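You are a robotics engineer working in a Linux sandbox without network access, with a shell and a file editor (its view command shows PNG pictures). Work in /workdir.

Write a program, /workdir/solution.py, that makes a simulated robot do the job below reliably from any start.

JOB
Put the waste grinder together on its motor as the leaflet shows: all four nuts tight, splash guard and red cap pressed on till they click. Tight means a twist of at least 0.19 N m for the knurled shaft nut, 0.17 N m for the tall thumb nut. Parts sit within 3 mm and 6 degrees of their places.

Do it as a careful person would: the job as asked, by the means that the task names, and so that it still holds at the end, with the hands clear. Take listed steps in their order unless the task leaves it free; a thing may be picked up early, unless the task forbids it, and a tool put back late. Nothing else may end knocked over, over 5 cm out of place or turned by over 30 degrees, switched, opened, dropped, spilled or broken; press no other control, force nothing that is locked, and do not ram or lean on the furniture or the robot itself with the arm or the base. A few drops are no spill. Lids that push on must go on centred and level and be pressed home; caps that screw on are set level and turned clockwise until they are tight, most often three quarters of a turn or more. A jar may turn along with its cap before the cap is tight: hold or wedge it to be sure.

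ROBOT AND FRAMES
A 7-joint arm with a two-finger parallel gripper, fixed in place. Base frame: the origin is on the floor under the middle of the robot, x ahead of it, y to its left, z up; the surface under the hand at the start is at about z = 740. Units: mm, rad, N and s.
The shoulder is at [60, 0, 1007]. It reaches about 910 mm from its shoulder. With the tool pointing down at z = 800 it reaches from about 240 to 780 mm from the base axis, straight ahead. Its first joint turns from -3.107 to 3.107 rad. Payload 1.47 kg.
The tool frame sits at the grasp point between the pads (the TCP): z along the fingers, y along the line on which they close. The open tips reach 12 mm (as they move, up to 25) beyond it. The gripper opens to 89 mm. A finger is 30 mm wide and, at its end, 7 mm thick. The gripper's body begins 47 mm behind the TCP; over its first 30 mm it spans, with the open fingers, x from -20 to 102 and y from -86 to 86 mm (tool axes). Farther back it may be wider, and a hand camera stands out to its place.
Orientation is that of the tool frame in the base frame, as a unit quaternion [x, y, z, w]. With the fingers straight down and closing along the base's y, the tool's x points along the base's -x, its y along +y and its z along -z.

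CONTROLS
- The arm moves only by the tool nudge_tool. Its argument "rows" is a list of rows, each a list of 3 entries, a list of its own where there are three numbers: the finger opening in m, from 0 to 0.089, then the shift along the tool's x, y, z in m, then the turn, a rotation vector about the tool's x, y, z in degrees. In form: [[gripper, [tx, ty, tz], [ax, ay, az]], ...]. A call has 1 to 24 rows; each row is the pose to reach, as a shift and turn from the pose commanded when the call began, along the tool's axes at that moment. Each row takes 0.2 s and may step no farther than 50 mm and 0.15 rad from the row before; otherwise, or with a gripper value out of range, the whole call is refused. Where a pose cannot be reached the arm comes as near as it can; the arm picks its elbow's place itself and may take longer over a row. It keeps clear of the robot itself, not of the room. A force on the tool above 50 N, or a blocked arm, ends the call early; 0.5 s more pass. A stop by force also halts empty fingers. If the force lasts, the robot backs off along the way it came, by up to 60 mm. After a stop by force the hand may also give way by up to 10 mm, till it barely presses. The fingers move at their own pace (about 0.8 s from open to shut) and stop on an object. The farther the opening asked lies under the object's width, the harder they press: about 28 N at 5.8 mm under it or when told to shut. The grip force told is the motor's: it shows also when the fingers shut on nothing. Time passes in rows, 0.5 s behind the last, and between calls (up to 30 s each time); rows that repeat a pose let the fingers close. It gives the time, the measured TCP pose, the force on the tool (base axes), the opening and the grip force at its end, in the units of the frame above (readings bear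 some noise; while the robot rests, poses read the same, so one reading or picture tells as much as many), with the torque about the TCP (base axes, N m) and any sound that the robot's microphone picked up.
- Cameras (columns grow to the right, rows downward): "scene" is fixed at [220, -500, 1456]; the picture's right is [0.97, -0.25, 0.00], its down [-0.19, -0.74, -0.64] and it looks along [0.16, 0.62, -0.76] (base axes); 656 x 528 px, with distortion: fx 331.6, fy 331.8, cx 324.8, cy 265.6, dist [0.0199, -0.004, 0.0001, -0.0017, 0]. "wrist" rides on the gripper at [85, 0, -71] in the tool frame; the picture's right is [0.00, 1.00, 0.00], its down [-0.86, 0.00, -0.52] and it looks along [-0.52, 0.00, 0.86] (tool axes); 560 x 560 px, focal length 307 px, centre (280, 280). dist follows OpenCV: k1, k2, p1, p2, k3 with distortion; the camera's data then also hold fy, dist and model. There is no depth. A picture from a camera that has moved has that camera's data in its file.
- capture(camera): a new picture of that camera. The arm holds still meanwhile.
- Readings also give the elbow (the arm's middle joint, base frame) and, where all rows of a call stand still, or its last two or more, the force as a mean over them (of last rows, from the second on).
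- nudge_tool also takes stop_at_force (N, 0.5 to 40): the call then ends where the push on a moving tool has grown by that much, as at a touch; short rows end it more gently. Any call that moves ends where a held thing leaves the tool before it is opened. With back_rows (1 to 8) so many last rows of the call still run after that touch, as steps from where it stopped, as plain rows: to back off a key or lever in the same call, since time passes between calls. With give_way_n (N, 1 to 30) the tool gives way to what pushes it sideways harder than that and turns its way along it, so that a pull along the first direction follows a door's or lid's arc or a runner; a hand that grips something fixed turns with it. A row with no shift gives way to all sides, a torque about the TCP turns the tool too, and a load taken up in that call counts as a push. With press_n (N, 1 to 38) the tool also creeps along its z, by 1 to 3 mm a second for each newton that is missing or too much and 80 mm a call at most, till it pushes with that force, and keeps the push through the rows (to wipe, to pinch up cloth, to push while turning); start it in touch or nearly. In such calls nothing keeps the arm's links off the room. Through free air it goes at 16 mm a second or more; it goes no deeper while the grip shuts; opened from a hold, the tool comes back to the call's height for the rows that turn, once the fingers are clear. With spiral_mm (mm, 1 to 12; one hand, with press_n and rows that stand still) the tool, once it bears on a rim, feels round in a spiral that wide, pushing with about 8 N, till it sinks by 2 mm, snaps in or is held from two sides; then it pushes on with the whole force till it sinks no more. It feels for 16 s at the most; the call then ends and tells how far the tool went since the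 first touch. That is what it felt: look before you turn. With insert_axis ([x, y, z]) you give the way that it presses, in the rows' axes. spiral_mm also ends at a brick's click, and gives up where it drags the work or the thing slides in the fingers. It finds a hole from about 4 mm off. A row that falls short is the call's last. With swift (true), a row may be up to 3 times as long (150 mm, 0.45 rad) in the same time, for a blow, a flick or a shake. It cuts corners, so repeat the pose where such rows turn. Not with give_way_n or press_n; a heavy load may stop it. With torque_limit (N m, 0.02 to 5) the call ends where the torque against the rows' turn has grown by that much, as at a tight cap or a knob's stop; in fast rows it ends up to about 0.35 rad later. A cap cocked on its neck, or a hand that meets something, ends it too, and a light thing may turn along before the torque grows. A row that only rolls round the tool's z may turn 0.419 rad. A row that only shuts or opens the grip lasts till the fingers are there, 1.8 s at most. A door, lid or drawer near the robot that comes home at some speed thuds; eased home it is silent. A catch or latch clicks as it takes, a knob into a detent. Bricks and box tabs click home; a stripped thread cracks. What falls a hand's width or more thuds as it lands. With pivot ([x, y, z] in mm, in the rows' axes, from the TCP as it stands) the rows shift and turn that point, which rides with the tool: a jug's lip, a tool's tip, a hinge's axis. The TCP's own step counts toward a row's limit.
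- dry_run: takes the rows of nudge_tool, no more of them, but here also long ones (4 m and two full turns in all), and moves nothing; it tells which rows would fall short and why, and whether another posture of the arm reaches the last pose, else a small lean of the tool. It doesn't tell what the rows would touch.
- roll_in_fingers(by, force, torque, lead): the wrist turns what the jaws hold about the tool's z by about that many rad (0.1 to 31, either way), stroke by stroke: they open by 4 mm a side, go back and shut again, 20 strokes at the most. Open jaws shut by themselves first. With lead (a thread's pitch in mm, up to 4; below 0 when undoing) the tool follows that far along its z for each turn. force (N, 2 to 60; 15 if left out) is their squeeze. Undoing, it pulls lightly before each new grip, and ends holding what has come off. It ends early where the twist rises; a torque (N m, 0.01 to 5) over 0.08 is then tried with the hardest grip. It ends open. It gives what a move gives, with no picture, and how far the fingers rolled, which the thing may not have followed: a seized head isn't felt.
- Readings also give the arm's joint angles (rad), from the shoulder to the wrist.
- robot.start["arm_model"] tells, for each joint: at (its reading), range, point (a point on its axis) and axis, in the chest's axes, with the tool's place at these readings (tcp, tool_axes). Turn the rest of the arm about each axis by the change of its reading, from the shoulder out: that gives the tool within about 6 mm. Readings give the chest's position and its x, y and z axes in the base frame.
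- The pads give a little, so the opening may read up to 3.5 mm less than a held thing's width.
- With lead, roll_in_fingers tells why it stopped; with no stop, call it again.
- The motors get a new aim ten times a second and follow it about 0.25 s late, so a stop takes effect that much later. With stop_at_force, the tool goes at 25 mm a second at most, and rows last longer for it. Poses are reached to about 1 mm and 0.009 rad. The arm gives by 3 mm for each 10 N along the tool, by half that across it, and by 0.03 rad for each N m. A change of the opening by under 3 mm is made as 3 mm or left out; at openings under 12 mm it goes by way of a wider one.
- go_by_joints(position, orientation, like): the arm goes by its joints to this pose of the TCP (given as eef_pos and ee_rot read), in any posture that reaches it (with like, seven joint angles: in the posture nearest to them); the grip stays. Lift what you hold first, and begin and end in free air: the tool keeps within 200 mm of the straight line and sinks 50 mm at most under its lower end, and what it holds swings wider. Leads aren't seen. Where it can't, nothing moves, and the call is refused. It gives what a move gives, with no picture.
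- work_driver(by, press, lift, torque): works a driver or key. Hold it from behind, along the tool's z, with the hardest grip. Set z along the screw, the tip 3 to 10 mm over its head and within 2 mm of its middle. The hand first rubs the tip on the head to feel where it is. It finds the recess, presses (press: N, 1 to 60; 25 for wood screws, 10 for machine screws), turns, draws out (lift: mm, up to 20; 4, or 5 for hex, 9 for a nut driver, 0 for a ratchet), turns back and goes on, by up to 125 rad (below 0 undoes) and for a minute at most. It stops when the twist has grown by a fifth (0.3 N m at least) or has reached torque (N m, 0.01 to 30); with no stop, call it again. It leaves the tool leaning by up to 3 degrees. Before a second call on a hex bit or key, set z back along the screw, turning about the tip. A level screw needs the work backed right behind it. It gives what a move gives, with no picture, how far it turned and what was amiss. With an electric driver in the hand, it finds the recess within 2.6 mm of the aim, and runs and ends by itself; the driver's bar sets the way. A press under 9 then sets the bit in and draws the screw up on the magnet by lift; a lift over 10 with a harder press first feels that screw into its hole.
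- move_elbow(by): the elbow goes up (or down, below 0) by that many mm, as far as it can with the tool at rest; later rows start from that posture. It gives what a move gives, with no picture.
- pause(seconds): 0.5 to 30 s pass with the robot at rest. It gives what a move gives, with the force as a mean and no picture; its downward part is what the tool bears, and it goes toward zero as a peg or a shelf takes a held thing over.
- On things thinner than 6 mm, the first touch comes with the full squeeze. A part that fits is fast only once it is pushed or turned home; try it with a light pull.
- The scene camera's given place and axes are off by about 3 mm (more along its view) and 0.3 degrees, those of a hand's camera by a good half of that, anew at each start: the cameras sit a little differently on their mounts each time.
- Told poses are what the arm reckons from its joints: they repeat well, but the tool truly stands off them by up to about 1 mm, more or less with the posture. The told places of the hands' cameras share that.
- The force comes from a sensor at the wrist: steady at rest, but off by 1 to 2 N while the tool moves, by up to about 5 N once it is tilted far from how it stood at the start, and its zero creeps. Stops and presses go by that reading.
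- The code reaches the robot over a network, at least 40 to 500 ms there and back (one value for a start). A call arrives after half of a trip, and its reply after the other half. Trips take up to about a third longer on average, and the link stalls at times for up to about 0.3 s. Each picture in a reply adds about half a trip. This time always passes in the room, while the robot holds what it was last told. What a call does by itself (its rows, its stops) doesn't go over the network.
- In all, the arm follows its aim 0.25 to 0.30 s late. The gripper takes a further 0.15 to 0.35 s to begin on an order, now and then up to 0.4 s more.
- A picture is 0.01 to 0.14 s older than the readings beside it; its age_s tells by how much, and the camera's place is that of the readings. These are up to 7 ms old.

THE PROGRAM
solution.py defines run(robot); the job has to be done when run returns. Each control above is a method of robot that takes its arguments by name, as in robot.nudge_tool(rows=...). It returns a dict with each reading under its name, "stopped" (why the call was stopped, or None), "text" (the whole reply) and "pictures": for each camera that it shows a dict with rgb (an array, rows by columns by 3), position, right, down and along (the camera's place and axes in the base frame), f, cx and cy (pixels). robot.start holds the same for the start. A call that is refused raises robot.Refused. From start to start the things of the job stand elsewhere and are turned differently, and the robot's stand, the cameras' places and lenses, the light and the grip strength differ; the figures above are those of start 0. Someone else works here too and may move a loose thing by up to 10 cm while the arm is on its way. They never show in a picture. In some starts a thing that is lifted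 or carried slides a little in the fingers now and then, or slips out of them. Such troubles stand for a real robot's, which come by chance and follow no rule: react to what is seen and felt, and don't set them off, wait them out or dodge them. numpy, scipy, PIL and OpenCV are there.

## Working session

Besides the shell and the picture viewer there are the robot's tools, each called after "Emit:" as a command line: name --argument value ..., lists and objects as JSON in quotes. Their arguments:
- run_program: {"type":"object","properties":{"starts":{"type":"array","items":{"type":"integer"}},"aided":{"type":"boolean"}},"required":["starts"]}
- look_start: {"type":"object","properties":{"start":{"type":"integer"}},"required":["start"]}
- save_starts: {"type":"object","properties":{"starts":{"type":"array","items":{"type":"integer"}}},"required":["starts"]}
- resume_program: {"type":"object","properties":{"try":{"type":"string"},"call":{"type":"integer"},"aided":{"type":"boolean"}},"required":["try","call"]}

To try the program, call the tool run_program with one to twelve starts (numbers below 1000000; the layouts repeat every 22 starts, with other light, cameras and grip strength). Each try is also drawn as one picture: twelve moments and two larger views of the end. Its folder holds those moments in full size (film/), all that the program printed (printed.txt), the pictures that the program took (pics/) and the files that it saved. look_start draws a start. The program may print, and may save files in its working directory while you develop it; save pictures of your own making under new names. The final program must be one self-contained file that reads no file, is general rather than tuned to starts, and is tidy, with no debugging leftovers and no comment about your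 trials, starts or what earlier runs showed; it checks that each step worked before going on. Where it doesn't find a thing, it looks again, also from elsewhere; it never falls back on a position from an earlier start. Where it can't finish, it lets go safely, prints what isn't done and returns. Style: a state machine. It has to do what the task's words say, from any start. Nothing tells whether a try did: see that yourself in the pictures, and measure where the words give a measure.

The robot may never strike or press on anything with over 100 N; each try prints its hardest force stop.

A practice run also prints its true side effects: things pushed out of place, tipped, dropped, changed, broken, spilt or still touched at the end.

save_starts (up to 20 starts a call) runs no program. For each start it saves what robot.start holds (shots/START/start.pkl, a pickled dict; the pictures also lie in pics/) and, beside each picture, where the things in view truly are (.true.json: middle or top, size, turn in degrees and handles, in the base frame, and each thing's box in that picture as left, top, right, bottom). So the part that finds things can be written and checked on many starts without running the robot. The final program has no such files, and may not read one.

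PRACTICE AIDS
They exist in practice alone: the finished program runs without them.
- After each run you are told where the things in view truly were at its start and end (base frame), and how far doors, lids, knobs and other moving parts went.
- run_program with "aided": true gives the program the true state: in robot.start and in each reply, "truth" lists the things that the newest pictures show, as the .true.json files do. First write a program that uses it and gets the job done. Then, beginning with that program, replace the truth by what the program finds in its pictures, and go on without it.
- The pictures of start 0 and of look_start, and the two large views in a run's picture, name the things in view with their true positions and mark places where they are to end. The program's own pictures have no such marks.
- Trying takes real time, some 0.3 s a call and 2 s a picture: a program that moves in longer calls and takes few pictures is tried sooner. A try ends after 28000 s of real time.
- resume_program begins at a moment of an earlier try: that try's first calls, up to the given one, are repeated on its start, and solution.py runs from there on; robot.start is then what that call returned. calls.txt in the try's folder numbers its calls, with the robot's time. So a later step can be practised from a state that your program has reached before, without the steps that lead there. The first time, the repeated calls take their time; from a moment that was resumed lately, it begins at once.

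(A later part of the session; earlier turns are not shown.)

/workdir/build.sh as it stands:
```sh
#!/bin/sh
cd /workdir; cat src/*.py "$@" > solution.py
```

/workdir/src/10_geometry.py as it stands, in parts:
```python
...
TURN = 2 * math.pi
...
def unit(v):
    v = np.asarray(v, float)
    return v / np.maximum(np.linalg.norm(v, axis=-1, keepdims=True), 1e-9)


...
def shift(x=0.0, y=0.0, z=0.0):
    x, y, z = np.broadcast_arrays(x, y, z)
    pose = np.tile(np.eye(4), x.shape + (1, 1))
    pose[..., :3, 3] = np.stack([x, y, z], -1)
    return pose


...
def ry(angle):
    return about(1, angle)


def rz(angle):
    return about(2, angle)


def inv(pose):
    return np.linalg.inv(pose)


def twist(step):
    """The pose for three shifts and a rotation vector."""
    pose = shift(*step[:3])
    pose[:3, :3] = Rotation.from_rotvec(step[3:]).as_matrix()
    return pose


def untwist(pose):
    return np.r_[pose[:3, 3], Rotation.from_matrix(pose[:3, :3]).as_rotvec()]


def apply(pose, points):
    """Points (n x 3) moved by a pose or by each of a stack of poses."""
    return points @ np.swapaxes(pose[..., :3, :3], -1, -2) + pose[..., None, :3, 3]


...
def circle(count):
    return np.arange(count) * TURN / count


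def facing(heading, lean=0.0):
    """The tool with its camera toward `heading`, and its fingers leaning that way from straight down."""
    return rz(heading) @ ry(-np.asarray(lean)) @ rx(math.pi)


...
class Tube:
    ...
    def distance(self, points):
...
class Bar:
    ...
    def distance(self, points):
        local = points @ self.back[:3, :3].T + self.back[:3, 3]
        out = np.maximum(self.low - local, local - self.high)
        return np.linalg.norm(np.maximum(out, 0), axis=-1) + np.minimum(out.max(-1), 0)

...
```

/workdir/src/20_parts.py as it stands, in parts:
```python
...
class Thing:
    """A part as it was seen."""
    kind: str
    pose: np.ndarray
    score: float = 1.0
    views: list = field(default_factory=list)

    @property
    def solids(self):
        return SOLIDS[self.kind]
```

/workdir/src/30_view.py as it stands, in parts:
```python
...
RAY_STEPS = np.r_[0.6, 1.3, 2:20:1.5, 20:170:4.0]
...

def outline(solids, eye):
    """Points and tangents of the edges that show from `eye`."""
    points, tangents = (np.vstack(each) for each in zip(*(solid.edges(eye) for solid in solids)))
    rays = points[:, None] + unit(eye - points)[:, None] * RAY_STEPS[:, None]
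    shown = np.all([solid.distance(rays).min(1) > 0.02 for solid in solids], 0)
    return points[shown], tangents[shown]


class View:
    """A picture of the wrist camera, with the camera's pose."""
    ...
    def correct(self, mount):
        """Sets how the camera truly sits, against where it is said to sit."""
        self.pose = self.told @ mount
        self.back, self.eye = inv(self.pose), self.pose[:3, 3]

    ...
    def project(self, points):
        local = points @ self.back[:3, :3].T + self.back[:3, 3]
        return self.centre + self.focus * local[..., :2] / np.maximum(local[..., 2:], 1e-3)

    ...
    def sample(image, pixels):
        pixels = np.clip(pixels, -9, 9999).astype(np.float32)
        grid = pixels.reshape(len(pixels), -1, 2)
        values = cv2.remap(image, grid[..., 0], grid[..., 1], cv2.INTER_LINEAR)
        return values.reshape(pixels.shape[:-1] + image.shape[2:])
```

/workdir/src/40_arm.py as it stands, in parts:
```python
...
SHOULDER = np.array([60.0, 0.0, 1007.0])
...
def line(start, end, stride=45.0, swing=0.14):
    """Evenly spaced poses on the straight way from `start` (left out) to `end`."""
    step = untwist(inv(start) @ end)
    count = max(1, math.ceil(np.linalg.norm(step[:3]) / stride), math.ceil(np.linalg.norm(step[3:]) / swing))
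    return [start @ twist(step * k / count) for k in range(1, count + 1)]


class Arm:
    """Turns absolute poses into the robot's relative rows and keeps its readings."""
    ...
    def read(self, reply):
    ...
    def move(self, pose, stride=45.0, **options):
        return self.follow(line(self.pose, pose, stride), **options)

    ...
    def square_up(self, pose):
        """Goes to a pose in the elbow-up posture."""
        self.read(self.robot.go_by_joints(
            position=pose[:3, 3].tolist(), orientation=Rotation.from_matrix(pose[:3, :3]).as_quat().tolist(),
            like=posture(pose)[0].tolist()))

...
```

View /workdir/tmp/a.png

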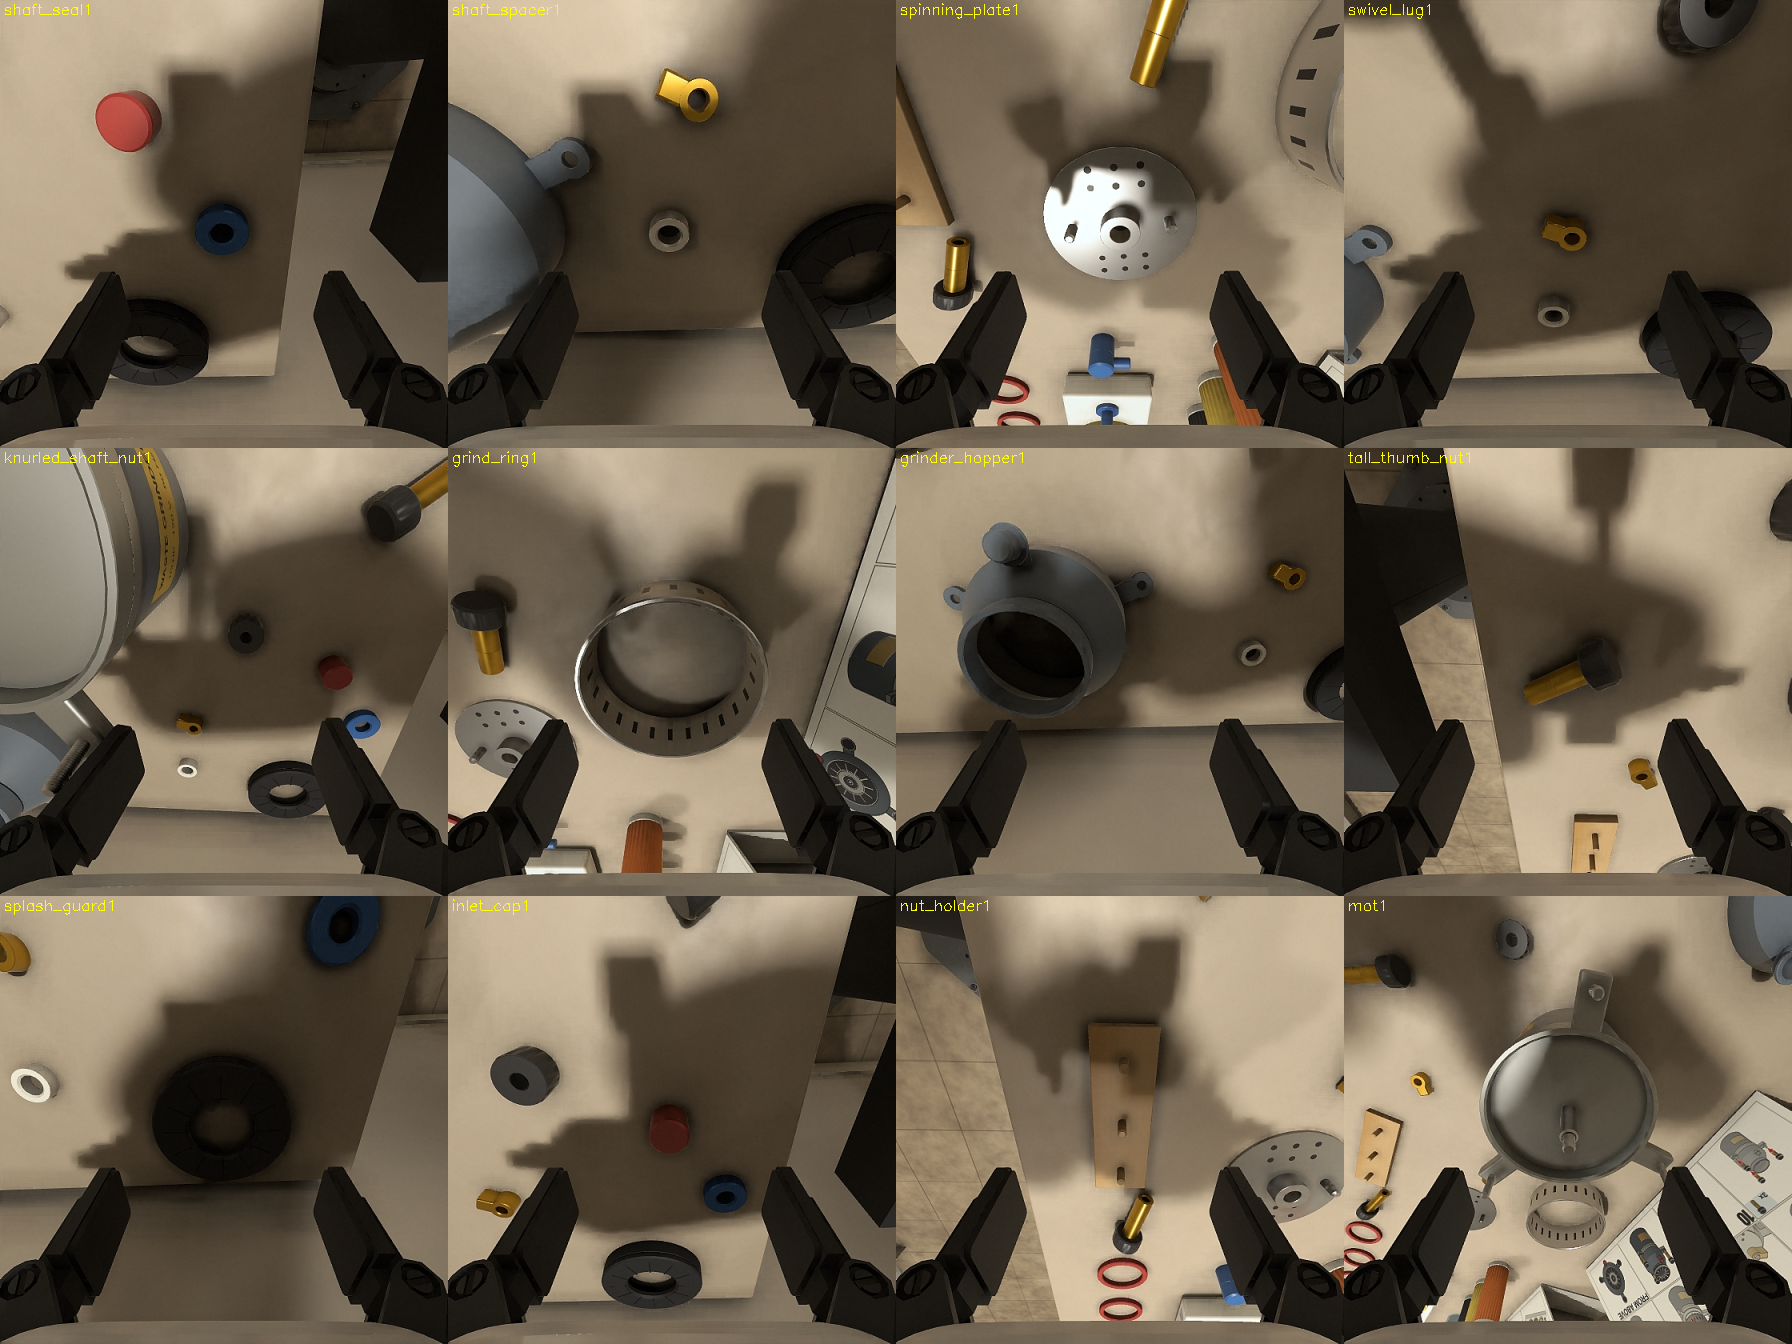

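View /workdir/tmp/b.png

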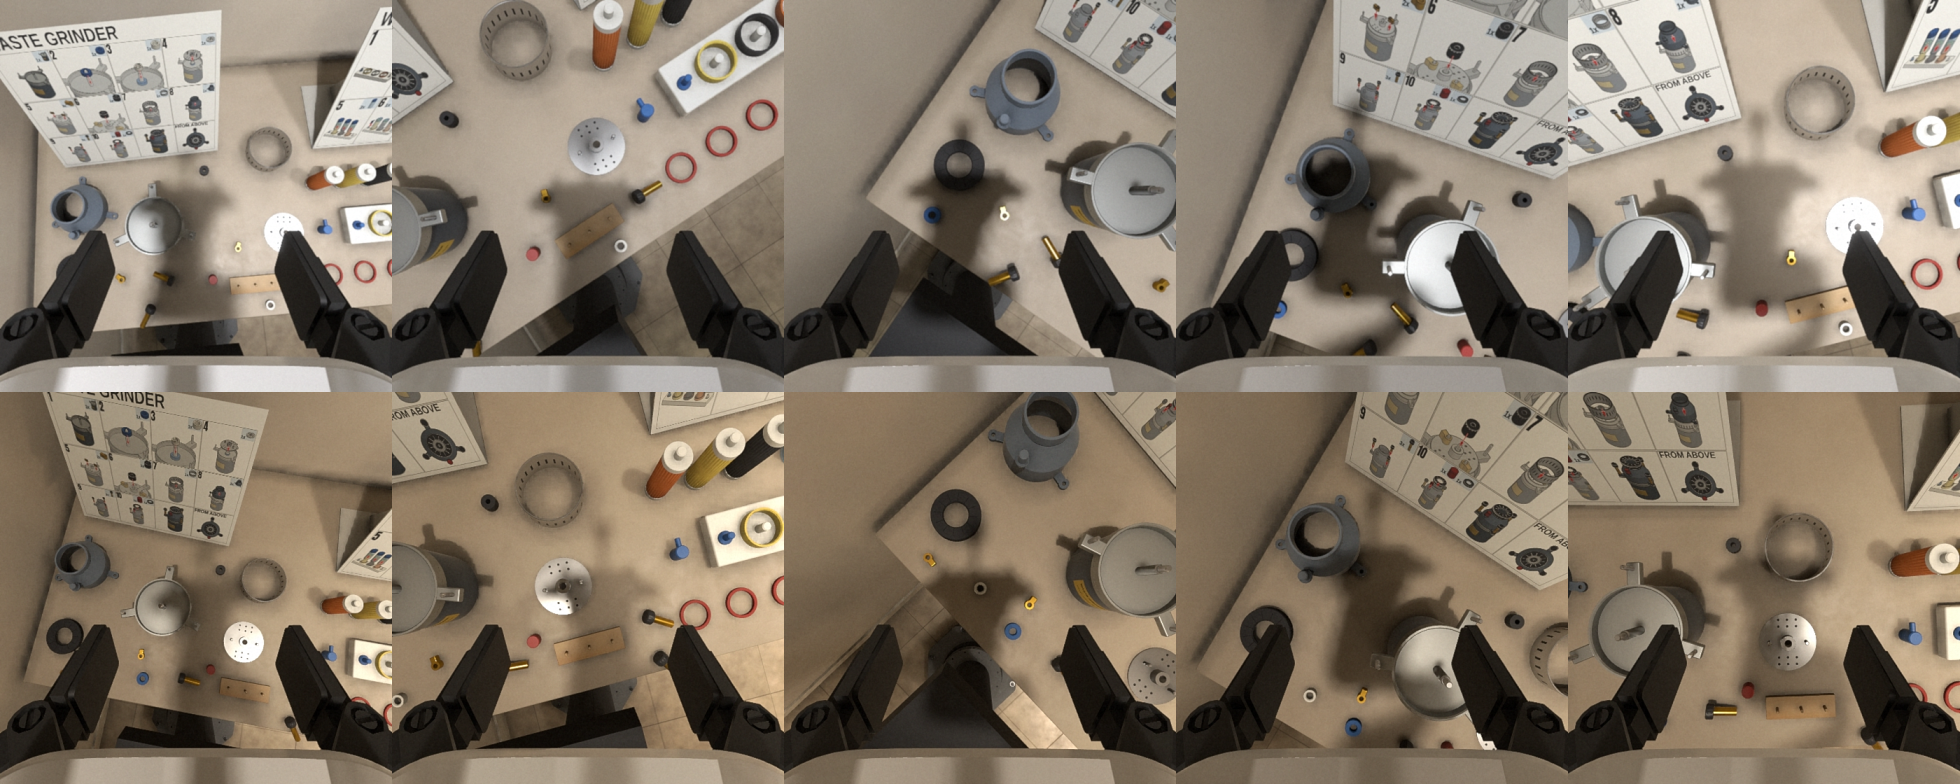

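```bash
cd /workdir && cat > dev/e2.py <<'E'

def run(robot):
    np.set_printoptions(precision=2,suppress=True,linewidth=160)
    a=Arm(robot); f=open('log.txt','w')
    p=a.pose[:3,3]-SHOULDER; az=math.atan2(p[1],p[0])
    home=shift(*SHOULDER)@rz(az)@shift(270,0,150)
    near=a.pose.copy(); near[:3,3]=home[:3,3]
    a.move(near)
    T=shift(480,0,1000)@facing(0)
    a.square_up(T); aim=[T]
    def rep(n):
        e=untwist(inv(aim[0])@a.pose); print(n,e[:3],e[3:]*1000,'t',a.reply['t'],a.stopped,file=f)
    def go(T,n,stride=45,extra=0,**o):
        P=line(aim[0],T,stride)+[T]*extra
        rows=[[a.jaw/1000,(s[:3]/1000).tolist(),np.degrees(s[3:]).tolist()] for s in [untwist(inv(aim[0])@q) for q in P]]
        a.read(robot.nudge_tool(rows=rows,**o)); aim[0]=T; rep(n)
    rep('joints')
    print(a.reply['text'],file=f)
    for i in range(4): go(T,'still')
    print(a.reply['text'],file=f)
    for i in range(3): a.read(robot.pause(seconds=.5)); rep('pause')
    for i in range(5): go(shift(.2*i+.2)@T,'tiny')
    for i in range(5): go(shift(0,0,-5*i-5)@T,'down5')
    for i in range(4): go(shift(0,0,-25+40*((i+1)%2))@T,'updown40')
    for i in range(4): go(shift(0,0,-25+40*((i+1)%2))@T,'updown40+still',extra=4)
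    for i in range(4): go(shift(0,0,-25+40*((i+1)%2))@T,'updown40 slow',stride=4)
    for i in range(4): go(shift(0,0,-25+40*((i+1)%2))@T,'updown40 guarded',stop_at_force=5)
    for i in range(4): go(shift(0,100*((i+1)%2),0)@T,'side100')
    for i in range(3): a.jaw=40+20*(i%2); go(T,'jaw')
    for i in range(4):
        U=shift(0,30*(i%2),0)@T; a.square_up(U); aim[0]=U; rep('joints')
    print(a.reply['text'],file=f)
E
./build.sh dev/e2.py
```

```text
(no output)
```

Emit:
run_program --starts '[0]'

```text
start 0: the program ran to its end; ended at 62 s after 46 calls; force stops 0; side effects: none; picture: runs/011_start0/film.png
truly, at the start (base frame, mm): shaft seal middle [294.0, 265.0, 744.0], turned -108.0 degrees; shaft spacer middle [276.0, -207.0, 745.0], turned -5.0 degrees; spinning plate middle [449.0, -269.0, 748.0], turned 83.0 degrees; swivel lug middle [370.0, 162.0, 746.0], turned 48.0 degrees; swivel lug middle [423.0, -143.0, 746.0], turned -17.0 degrees; grind ring middle [672.0, -250.0, 760.0], turned 107.0 degrees; grinder hopper middle [560.0, 254.0, 781.0], turned -87.0 degrees; knurled shaft nut middle [632.0, -73.0, 748.0], turned 90.0 degrees; tall thumb nut middle [276.0, 98.0, 750.0], turned -141.0 degrees; tall thumb nut middle [332.0, -300.0, 751.0], turned -174.0 degrees; tall thumb nut middle [363.0, 53.0, 751.0], turned 147.0 degrees; splash guard middle [395.0, 275.0, 748.0], turned 111.0 degrees; inlet cap middle [349.0, -70.0, 749.0], turned 41.0 degrees; grinder motor middle [507.0, 50.0, 814.0], turned -90.0 degrees; nut holder middle [328.0, -175.0, 751.0], turned -90.0 degrees
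truly, at the end (base frame, mm): shaft seal middle [294.0, 265.0, 744.0], turned -108.0 degrees; shaft spacer middle [276.0, -207.0, 745.0], turned -5.0 degrees; spinning plate middle [449.0, -269.0, 748.0], turned 83.0 degrees; swivel lug middle [370.0, 162.0, 746.0], turned 48.0 degrees; swivel lug middle [423.0, -143.0, 746.0], turned -17.0 degrees; grind ring middle [672.0, -250.0, 760.0], turned 107.0 degrees; grinder hopper middle [560.0, 254.0, 781.0], turned -87.0 degrees; knurled shaft nut middle [632.0, -73.0, 748.0], turned 90.0 degrees; tall thumb nut middle [276.0, 98.0, 750.0], turned -141.0 degrees; tall thumb nut middle [332.0, -300.0, 751.0], turned -174.0 degrees; tall thumb nut middle [363.0, 53.0, 751.0], turned 147.0 degrees; splash guard middle [395.0, 275.0, 748.0], turned 111.0 degrees; inlet cap middle [349.0, -70.0, 749.0], turned 41.0 degrees; grinder motor middle [507.0, 50.0, 814.0], turned -90.0 degrees; leaflet middle [776.0, 97.0, 873.0], turned -88.0 degrees; nut holder middle [328.0, -175.0, 751.0], turned -90.0 degrees
```

```bash
cd /workdir && cat runs/011_start0/log.txt
```

```text
joints [ 0.4  0.  -0.2] [-6. -4. -4.] t 4.1 None
t: 4.1
eef_pos: [480.4, 0.0, 1000.2]
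ee_rot: [1.0, 0.002, -0.002, 0.003]
contact_force: [0.1, -0.1, 0.3]
moment: [0.01, 0.02, -0.02]
opening: 88.8
grasp_force: 0.0
joint angles: [-0.019, -0.182, 0.021, 2.138, -0.002, 1.187, -0.002]
elbow: [59.0, 0.9, 1305.0]
chest position: [0.1, 0.1, 1007.1]
chest axes: [[1.0, 0.0001, 0.0], [-0.0001, 1.0, 0.0], [0.0, 0.0, 1.0]]
still [ 0.3  0.  -0.1] [-4. -4. -0.] t 5.0 None
still [ 0.4  0.1 -0.2] [-4. -4. -0.] t 5.8 None
still [ 0.4  0.1 -0.2] [-4. -4. -0.] t 6.7 None
still [ 0.4  0.1 -0.2] [-4. -4. -0.] t 7.5 None
t: 7.5
eef_pos: [480.4, -0.1, 1000.2]
ee_rot: [1.0, 0.0, -0.002, 0.002]
contact_force: [0.1, -0.2, 0.1]
mean force: [0.1, -0.16, 0.17]
moment: [0.01, 0.02, -0.01]
opening: 88.8
grasp_force: 0.0
joint angles: [-0.021, -0.182, 0.021, 2.14, 0.0, 1.187, 0.0]
elbow: [59.0, 0.9, 1305.0]
joints allow a turn about the tool's z of: [3.142, -3.142]
chest position: [0.1, 0.1, 1007.1]
chest axes: [[1.0, 0.0, 0.0], [0.0, 1.0, 0.0], [0.0, 0.0, 1.0]]
pause [ 0.4  0.1 -0.2] [-4. -4. -0.] t 8.6 None
pause [ 0.4  0.1 -0.2] [-4. -4. -0.] t 9.7 None
pause [ 0.4  0.1 -0.2] [-4. -4. -0.] t 10.7 None
tiny [ 0.2  0.1 -0.2] [-4. -4. -0.] t 11.6 None
tiny [ 0.   0.1 -0.2] [-4. -4. -0.] t 12.4 None
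tiny [-0.2  0.1 -0.2] [-4. -4. -0.] t 13.3 None
tiny [-0.4  0.1 -0.2] [-4. -4. -0.] t 14.2 None
tiny [ 0.3  0.1 -0.1] [-4. -4. -0.] t 15.0 None
down5 [ 0.1 -0.   0.5] [-4. -4. -0.] t 15.8 None
down5 [ 0.3 -0.2 -0.3] [-4. -2. -0.] t 16.7 None
down5 [-0.6 -0.3  0.1] [-4. -4. -0.] t 17.5 None
down5 [-0.2 -0.5 -0.3] [-4. -4. -0.] t 18.4 None
down5 [-0.4 -0.2  0.2] [-4. -4. -0.] t 19.2 None
updown40 [ 0.2  0.1 -0.3] [-4. -2. -0.] t 20.1 None
updown40 [ 0.1 -0.2 -0.3] [-4. -6. -0.] t 20.9 None
updown40 [ 0.2 -0.3 -0.2] [-2.  0.  0.] t 21.8 None
updown40 [ 0.2 -0.1  0. ] [-2. -4. -0.] t 22.6 None
updown40+still [-0.2 -0.3 -0.3] [-2. -2. -0.] t 24.3 None
updown40+still [-0.2  0.1  0.2] [-2. -2. -0.] t 25.9 None
updown40+still [-0.3 -0.1  0.1] [-2. -2. -0.] t 27.6 None
updown40+still [-0.3  0.   0. ] [-2. -2. -0.] t 29.2 None
updown40 slow [ 0.1  0.  -0.1] [-2.  0.  0.] t 31.8 None
updown40 slow [ 0.2  0.3 -0.2] [-2. -2. -0.] t 34.5 None
updown40 slow [ 0.   0.2 -0.3] [-2.  0.  0.] t 37.1 None
updown40 slow [ 0.1  0.4 -0.2] [-2. -2. -0.] t 39.8 None
updown40 guarded [0.  0.5 0.1] [-2.  0.  0.] t 42.0 None
updown40 guarded [-0.1  0.4  0.2] [-2. -2. -0.] t 44.3 None
updown40 guarded [0.  0.3 0. ] [-2.  0.  0.] t 46.5 None
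updown40 guarded [-0.5  0.   0. ] [-2. -2. -0.] t 48.8 None
side100 [ 0.1 -0.3  0. ] [-4.  0.  0.] t 50.0 None
side100 [0.  0.1 0.1] [ 0. -2. -0.] t 51.2 None
side100 [-0.4 -0.4 -0.2] [-4. -2. -0.] t 52.5 None
side100 [-0.1  0.   0. ] [ 0. -2. -0.] t 53.7 None
jaw [-0.1  0.1  0. ] [-2. -2. -0.] t 55.4 None
jaw [-0.1  0.1  0. ] [-2. -2. -0.] t 56.6 None
jaw [-0.1  0.1  0. ] [-2. -2. -0.] t 58.1 None
joints [-0.1  0.1  0. ] [-2. -2. -0.] t 58.9 None
joints [ 0.2 -0.3 -0.3] [-2. -2. -0.] t 59.8 None
joints [-0.4  0.  -0.1] [ 0. -2. -0.] t 60.8 None
joints [-0.2 -0.2 -0.1] [-2. -2. -0.] t 61.7 None
t: 61.7
eef_pos: [479.8, 30.2, 1000.1]
ee_rot: [1.0, 0.0, -0.001, 0.001]
contact_force: [0.0, 0.3, 0.2]
moment: [-0.04, 0.0, -0.01]
opening: 39.6
grasp_force: 0.1
joint angles: [0.016, -0.182, 0.054, 2.14, 0.009, 1.185, 0.065]
elbow: [58.9, 3.0, 1304.7]
chest position: [0.1, 0.1, 1007.1]
chest axes: [[1.0, 0.0, 0.0], [0.0, 1.0, 0.0], [0.0, 0.0, 1.0]]
```

```bash
cd /workdir && python3 - <<'E'
import pickle,json,glob,numpy as np
zs=set();sh=[]
for s in range(80):
    d=pickle.load(open(f'shots/{s}/start.pkl','rb')); sh.append(d['chest position'])
    for t in json.load(open(f'shots/{s}/pics/000_scene.true.json'))['things']:
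        if t['name']=='grinder motor': zs.add(tuple(t['foot_top_z']))
print(zs,np.min(sh,0),np.max(sh,0))
L=pickle.load(open('tmp/lay.pkl','rb')); print(type(L), list(L[0])[:2] if not isinstance(L[0],list) else L[0][:2])
E
cat >> src/30_view.py <<'E'

    def match(self, points, tangents, window):
        """The nearest clear edge across each model edge: its pixel, its normal and its weight."""
        pixels = self.project(points)
        along = unit(self.project(points + 0.1 * tangents) - pixels)
        normals = along[:, ::-1] * [-1, 1]
        steps = np.arange(-window - 1.5, window + 1.6, 0.5)
        probes = pixels[:, None] + normals[:, None] * steps[:, None]
        shade = sum(self.sample(self.smooth, probes + along[:, None] * k) for k in (-1.5, 0, 1.5)) / 3
        slope = np.linalg.norm(shade[:, 2:] - shade[:, :-2], axis=2) / (shade[:, 1:-1].mean(2) + 25)
        left, middle, right, steps = slope[:, :-2], slope[:, 1:-1], slope[:, 2:], steps[2:-2]
        merit = np.sqrt(middle) * (middle >= left) * (middle > right) * np.exp(-0.5 * (steps / (0.6 * window)) ** 2)
        best = np.arange(len(points)), merit.argmax(1)
        left, middle, right = left[best], middle[best], right[best]
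        offset = steps[best[1]] + np.clip(0.25 * (left - right) / np.minimum(left - 2 * middle + right, -1e-6), -1, 1)
        weights = np.clip((middle - 0.02) / 0.08, 0, 1) * (merit[best] > 0)
        return pixels + normals * offset[:, None], normals, weights

    def edges_of(self, thing, others=()):
        """The thing's edges that this picture can show, in its own frame."""
        points, tangents = outline(thing.solids, apply(inv(thing.pose), self.eye[None])[0])
        placed = apply(thing.pose, points)
        shown = self.sample(self.free, self.project(placed)) > 0
        for other in others:
            back = inv(other.pose)
            shown[shown] = in_sight(apply(back, placed[shown]), other.solids, apply(back, self.eye[None])[0])
        return points[shown], tangents[shown]


# ---------------------------------------------------------------- fitting models to pictures

ON_TABLE = (30, 30, 0.5, 1e-4, 1e-4, 0.5)
MOUNT_SLACK = (1.5, 1.5, 1.5, 0.004, 0.004, 0.004)


def fit(thing, views, slack=ON_TABLE, window=8.0, others=(), axes=np.eye(4), mount=None):
    """The thing, moved till its edges lie on those in the views, with the share of them that match.

    `slack` tells how far it may shift along and turn about `axes`. With `mount`, the camera's seat is
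    fitted as well, in place.
    """
    frame = axes.copy()
    frame[:3, 3] = apply(thing.pose, np.mean([solid.middle for solid in thing.solids], 0)[None])[0]
    prior = np.r_[slack, MOUNT_SLACK if mount is not None else [1e-6] * 6] ** -2.0 * 0.3
    moved, seat = Thing(thing.kind, thing.pose, 0.0), np.zeros(6) if mount is None else untwist(mount)
    total, edges = np.r_[np.zeros(6), seat], []
    for k, width in enumerate(np.r_[np.geomspace(window, 1.5, 6), 1.5]):
        if k in (0, 3):
            edges = [(view, *view.edges_of(moved, others)) for view in views]
            edges = [each for each in edges if len(each[1]) > 5]
        if not edges:
            return moved
        slopes, misses, weights = map(np.concatenate, zip(*(misfit(*each, moved.pose, frame, width) for each in edges)))
        step = np.zeros(12)
        for _ in range(4):
            trust = weights / (1 + ((misses + slopes @ step) / (0.3 * width)) ** 2)
            step = -np.linalg.solve(slopes.T @ (slopes * trust[:, None]) + np.diag(prior),
                                    slopes.T @ (trust * misses) + prior * total)
        total += step
        moved.pose = frame @ twist(total[:6]) @ inv(frame) @ thing.pose
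        if mount is not None:
            mount[:] = twist(total[6:])
            for view in views:
                view.correct(mount)
    moved.score = float(np.mean(weights * np.exp(-0.5 * (misses / 0.8) ** 2)))
    moved.seen = len(weights)
    return moved


def misfit(view, points, tangents, pose, frame, window):
    """How each edge point's miss changes with the thing's and the camera's pose; the misses; their weights."""
    points = apply(pose, points)
    found, normals, weights = view.match(points, tangents @ pose[:3, :3].T, window)
    local = apply(view.back, points)
    depth = np.maximum(local[:, 2:], 1.0)
    pull = np.c_[normals, -(normals * local[:, :2]).sum(1, keepdims=True) / depth] * view.focus / depth
    turned = pull @ view.pose[:3, :3].T @ frame[:3, :3]
    slopes = np.c_[turned, np.cross(apply(inv(frame), points), turned), -pull, -np.cross(local, pull)]
    return slopes, ((view.project(points) - found) * normals).sum(1), weights
E
python3 - <<'E'
import re
p='/workdir/src/30_view.py'; s=open(p).read()
s=s.replace('''def outline(solids, eye):
    """Points and tangents of the edges that show from `eye`."""
    points, tangents = (np.vstack(each) for each in zip(*(solid.edges(eye) for solid in solids)))
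    rays = points[:, None] + unit(eye - points)[:, None] * RAY_STEPS[:, None]
    shown = np.all([solid.distance(rays).min(1) > 0.02 for solid in solids], 0)
    return points[shown], tangents[shown]
''','''def in_sight(points, solids, eye):
    """Which points the solids don't hide from `eye`."""
    rays = points[:, None] + unit(eye - points)[:, None] * RAY_STEPS[:, None]
    return np.all([solid.distance(rays).min(1) > 0.02 for solid in solids], 0)


def outline(solids, eye):
    """Points and tangents of the edges that show from `eye`."""
    points, tangents = map(np.vstack, zip(*(solid.edges(eye) for solid in solids)))
    shown = in_sight(points, solids, eye)
    return points[shown], tangents[shown]
''')
open(p,'w').write(s)
p='/workdir/src/20_parts.py'; s=open(p).read()
s=s.replace("    views: list = field(default_factory=list)\n","    seen: int = 0\n")
open(p,'w').write(s)
E
cat > dev/lib.py <<'E'
import glob,pickle,sys,time
exec(''.join(open(f).read() for f in sorted(glob.glob('/workdir/src/*.py'))))
exec(open('/workdir/dev/aid.py').read())
np.set_printoptions(precision=2,suppress=True,linewidth=170)
LAY=pickle.load(open('/workdir/tmp/lay.pkl','rb'))
E
cat > dev/aid.py <<'E'

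NAMES={'grinder motor':'motor','shaft seal':'seal','shaft spacer':'spacer','spinning plate':'plate','swivel lug':'lug','knurled shaft nut':'shaft nut','grind ring':'ring','grinder hopper':'hopper','tall thumb nut':'thumb nut','splash guard':'guard','inlet cap':'cap','nut holder':'holder'}
def from_truth(t):
    k=NAMES.get(t['name'])
    if not k: return None
    yaw=math.radians(t['yaw']); P=shift(t['centre'][0],t['centre'][1],t['foot_top_z'][0] if k!='thumb nut' else t['centre'][2])
    if k=='motor': P=P@rz(yaw+TURN/4)@shift(-14.5)
    elif k=='hopper': P=P@rz(yaw+TURN/4)@shift(-7.5)
    elif k=='lug': P=P@rz(yaw)@shift(-4.5)
    elif k=='thumb nut': P=P@rz(yaw)@ry(math.radians(t['tilt']))@shift(0,0,-26.8)
    else: P=P@rz(yaw)
    return Thing(k,P)
def drawn(view,things,size=None,N=280,others=(),focus=None):
    uv=[view.project(apply(t.pose,view.edges_of(t,[o for o in others if o is not t])[0])) for t in things]
    allp=np.vstack(uv+[np.zeros((0,2))])
    if size=='all' or not len(allp): c=np.array([280,280]);h=280
    else: c=(allp.max(0)+allp.min(0))/2; h=size or (allp.max(0)-allp.min(0)).max()/2+12
    s=N/2/h; A=np.array([[s,0,N/2-c[0]*s],[0,s,N/2-c[1]*s]])
    im=cv2.warpAffine(view.rgb[...,::-1].copy(),A,(N,N),flags=cv2.INTER_CUBIC); im=(255*(im/255.)**.7).astype(np.uint8)
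    for k,U in enumerate(uv):
        for p in U: cv2.circle(im,tuple(map(int,(A@[*p,1])*16)),10,[(0,255,0),(255,0,255),(0,255,255),(255,255,0)][k%4],-1,cv2.LINE_AA,4)
    return im
def sheet(ims,out,cols=5):
    ims=list(ims)
    while len(ims)%cols: ims.append(ims[0]*0)
    cv2.imwrite(out,np.vstack([np.hstack(ims[i:i+cols]) for i in range(0,len(ims),cols)]))
def label(im,s):
    cv2.putText(im,s,(3,13),0,.42,(0,0,0),3); cv2.putText(im,s,(3,13),0,.42,(0,255,255),1); return im
E
cat > tmp/t1.py <<'E'
exec(open('/workdir/dev/lib.py').read())
ims=[]
for s in (0,2,3,4,6,7,8):
    P=pickle.load(open(f'runs/010_start{s}/survey.pkl','rb'))
    V={p[0]:View(p[1],p[2]) for p in P}
    m=[from_truth(t) for p in P for t in p[3] if t['name']=='grinder motor'][0]
    mount=np.eye(4); t0=time.time(); C=[V['c0'],V['c1'],V['c2']]
    f=fit(m,C,mount=mount); f=fit(f,C,window=3,mount=mount)
    u=untwist(mount); print(s,'%.2f'%f.score,f.seen,untwist(inv(m.pose)@f.pose),'mount',u[:3],np.degrees(u[3:]),'%.1fs'%(time.time()-t0))
    for v in V.values(): v.correct(mount)
    for n,v in V.items():
        g=fit(f,[v],window=4); 
        if g.seen>100: print('    ',n,'%.2f'%g.score,untwist(inv(f.pose)@g.pose)*[1,1,1,57,57,57]) if s in(0,3) else 0
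    if s<4: ims+=[drawn(v,[f],N=400) for v in C]
sheet(ims,'tmp/a.png',3)
E
python3 tmp/t1.py
```

```text
{(740.0, 889.0)} [-3.0000e-01 -3.0000e-01  1.0068e+03] [2.0000e-01 2.0000e-01 1.0072e+03]
<class 'dict'> [{'name': 'shaft seal', 'centre': [294.0, 265.0, 744.0], 'size': [30.0, 30.0, 9.0], 'yaw': -108.0, 'tilt': 0, 'foot_top_z': [740.0, 749.0], 'box': [365, 95, 391, 123]}, {'name': 'shaft spacer', 'centre': [276.0, -207.0, 745.0], 'size': [22.0, 22.0, 10.0], 'yaw': -5.0, 'tilt': 0, 'foot_top_z': [740.0, 750.0], 'box': [0, 83, 8, 101]}]
0 0.57 1751 [ 0.89 -0.44 -0.09  0.    0.   -0.  ] mount [ 0.22  0.14 -0.38] [-0.33  0.25  0.14] 0.4s
     start 0.62 [ 2.16  1.2  -1.12  0.   -0.   -0.03]
     high 0.61 [ 0.16  0.64 -0.46 -0.   -0.   -0.19]
     s0 0.75 [ 1.08  0.34 -0.37  0.   -0.   -0.23]
     s1 0.68 [-0.8  -1.02  0.24 -0.   -0.    0.1 ]
     s2 0.70 [-0.8   0.11  0.45 -0.    0.   -0.18]
     s3 0.69 [ 0.14  0.73 -0.73  0.    0.   -0.15]
     c0 0.58 [ 0.06 -0.05 -0.16  0.    0.   -0.01]
     c1 0.60 [ 0.05  0.11  0.19 -0.    0.    0.12]
     c2 0.53 [-0.04 -0.   -0.11 -0.    0.   -0.09]
2 0.56 1747 [-0.77  0.49  0.15 -0.    0.   -0.  ] mount [ 0.17 -0.93  0.88] [-0.33 -0.03 -0.04] 0.4s
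3 0.60 1811 [ 0.37 -0.36 -0.25 -0.    0.    0.  ] mount [ 0.16 -1.45 -1.81] [-0.28 -0.2  -0.11] 0.4s
     start 0.65 [ 0.93 -0.92 -1.48 -0.   -0.   -0.1 ]
     high 0.72 [-1.22  1.64 -0.74 -0.   -0.   -0.36]
     s0 0.77 [-0.01  1.18 -0.03  0.   -0.    0.05]
     s1 0.72 [-0.23  0.37 -1.06 -0.    0.    0.19]
     s2 0.69 [-0.47  0.37  0.06 -0.    0.   -0.24]
     s3 0.69 [-0.53  1.   -0.12  0.    0.   -0.1 ]
     c0 0.61 [ 0.05  0.04 -0.07  0.    0.    0.07]
     c1 0.64 [-0.01  0.06  0.26 -0.    0.   -0.09]
     c2 0.58 [ 0.09 -0.05 -0.22  0.    0.    0.08]
4 0.63 1835 [0.5  0.52 0.3  0.   0.   0.  ] mount [0.12 0.75 1.44] [-0.16 -0.1  -0.13] 0.4s
6 0.55 1751 [ 0.84 -0.18  0.06 -0.    0.    0.  ] mount [ 0.14 -0.38 -0.2 ] [-0.23 -0.03 -0.07] 0.4s
7 0.62 1839 [ 0.26  0.12  0.01 -0.    0.   -0.  ] mount [ 1.71 -0.92 -0.29] [-0.06 -0.05 -0.07] 0.3s
8 0.64 1735 [ 1.65  1.08  0.65 -0.   -0.    0.01] mount [ 0.71 -3.38  0.65] [-0.34  0.16  0.06] 0.3s
```

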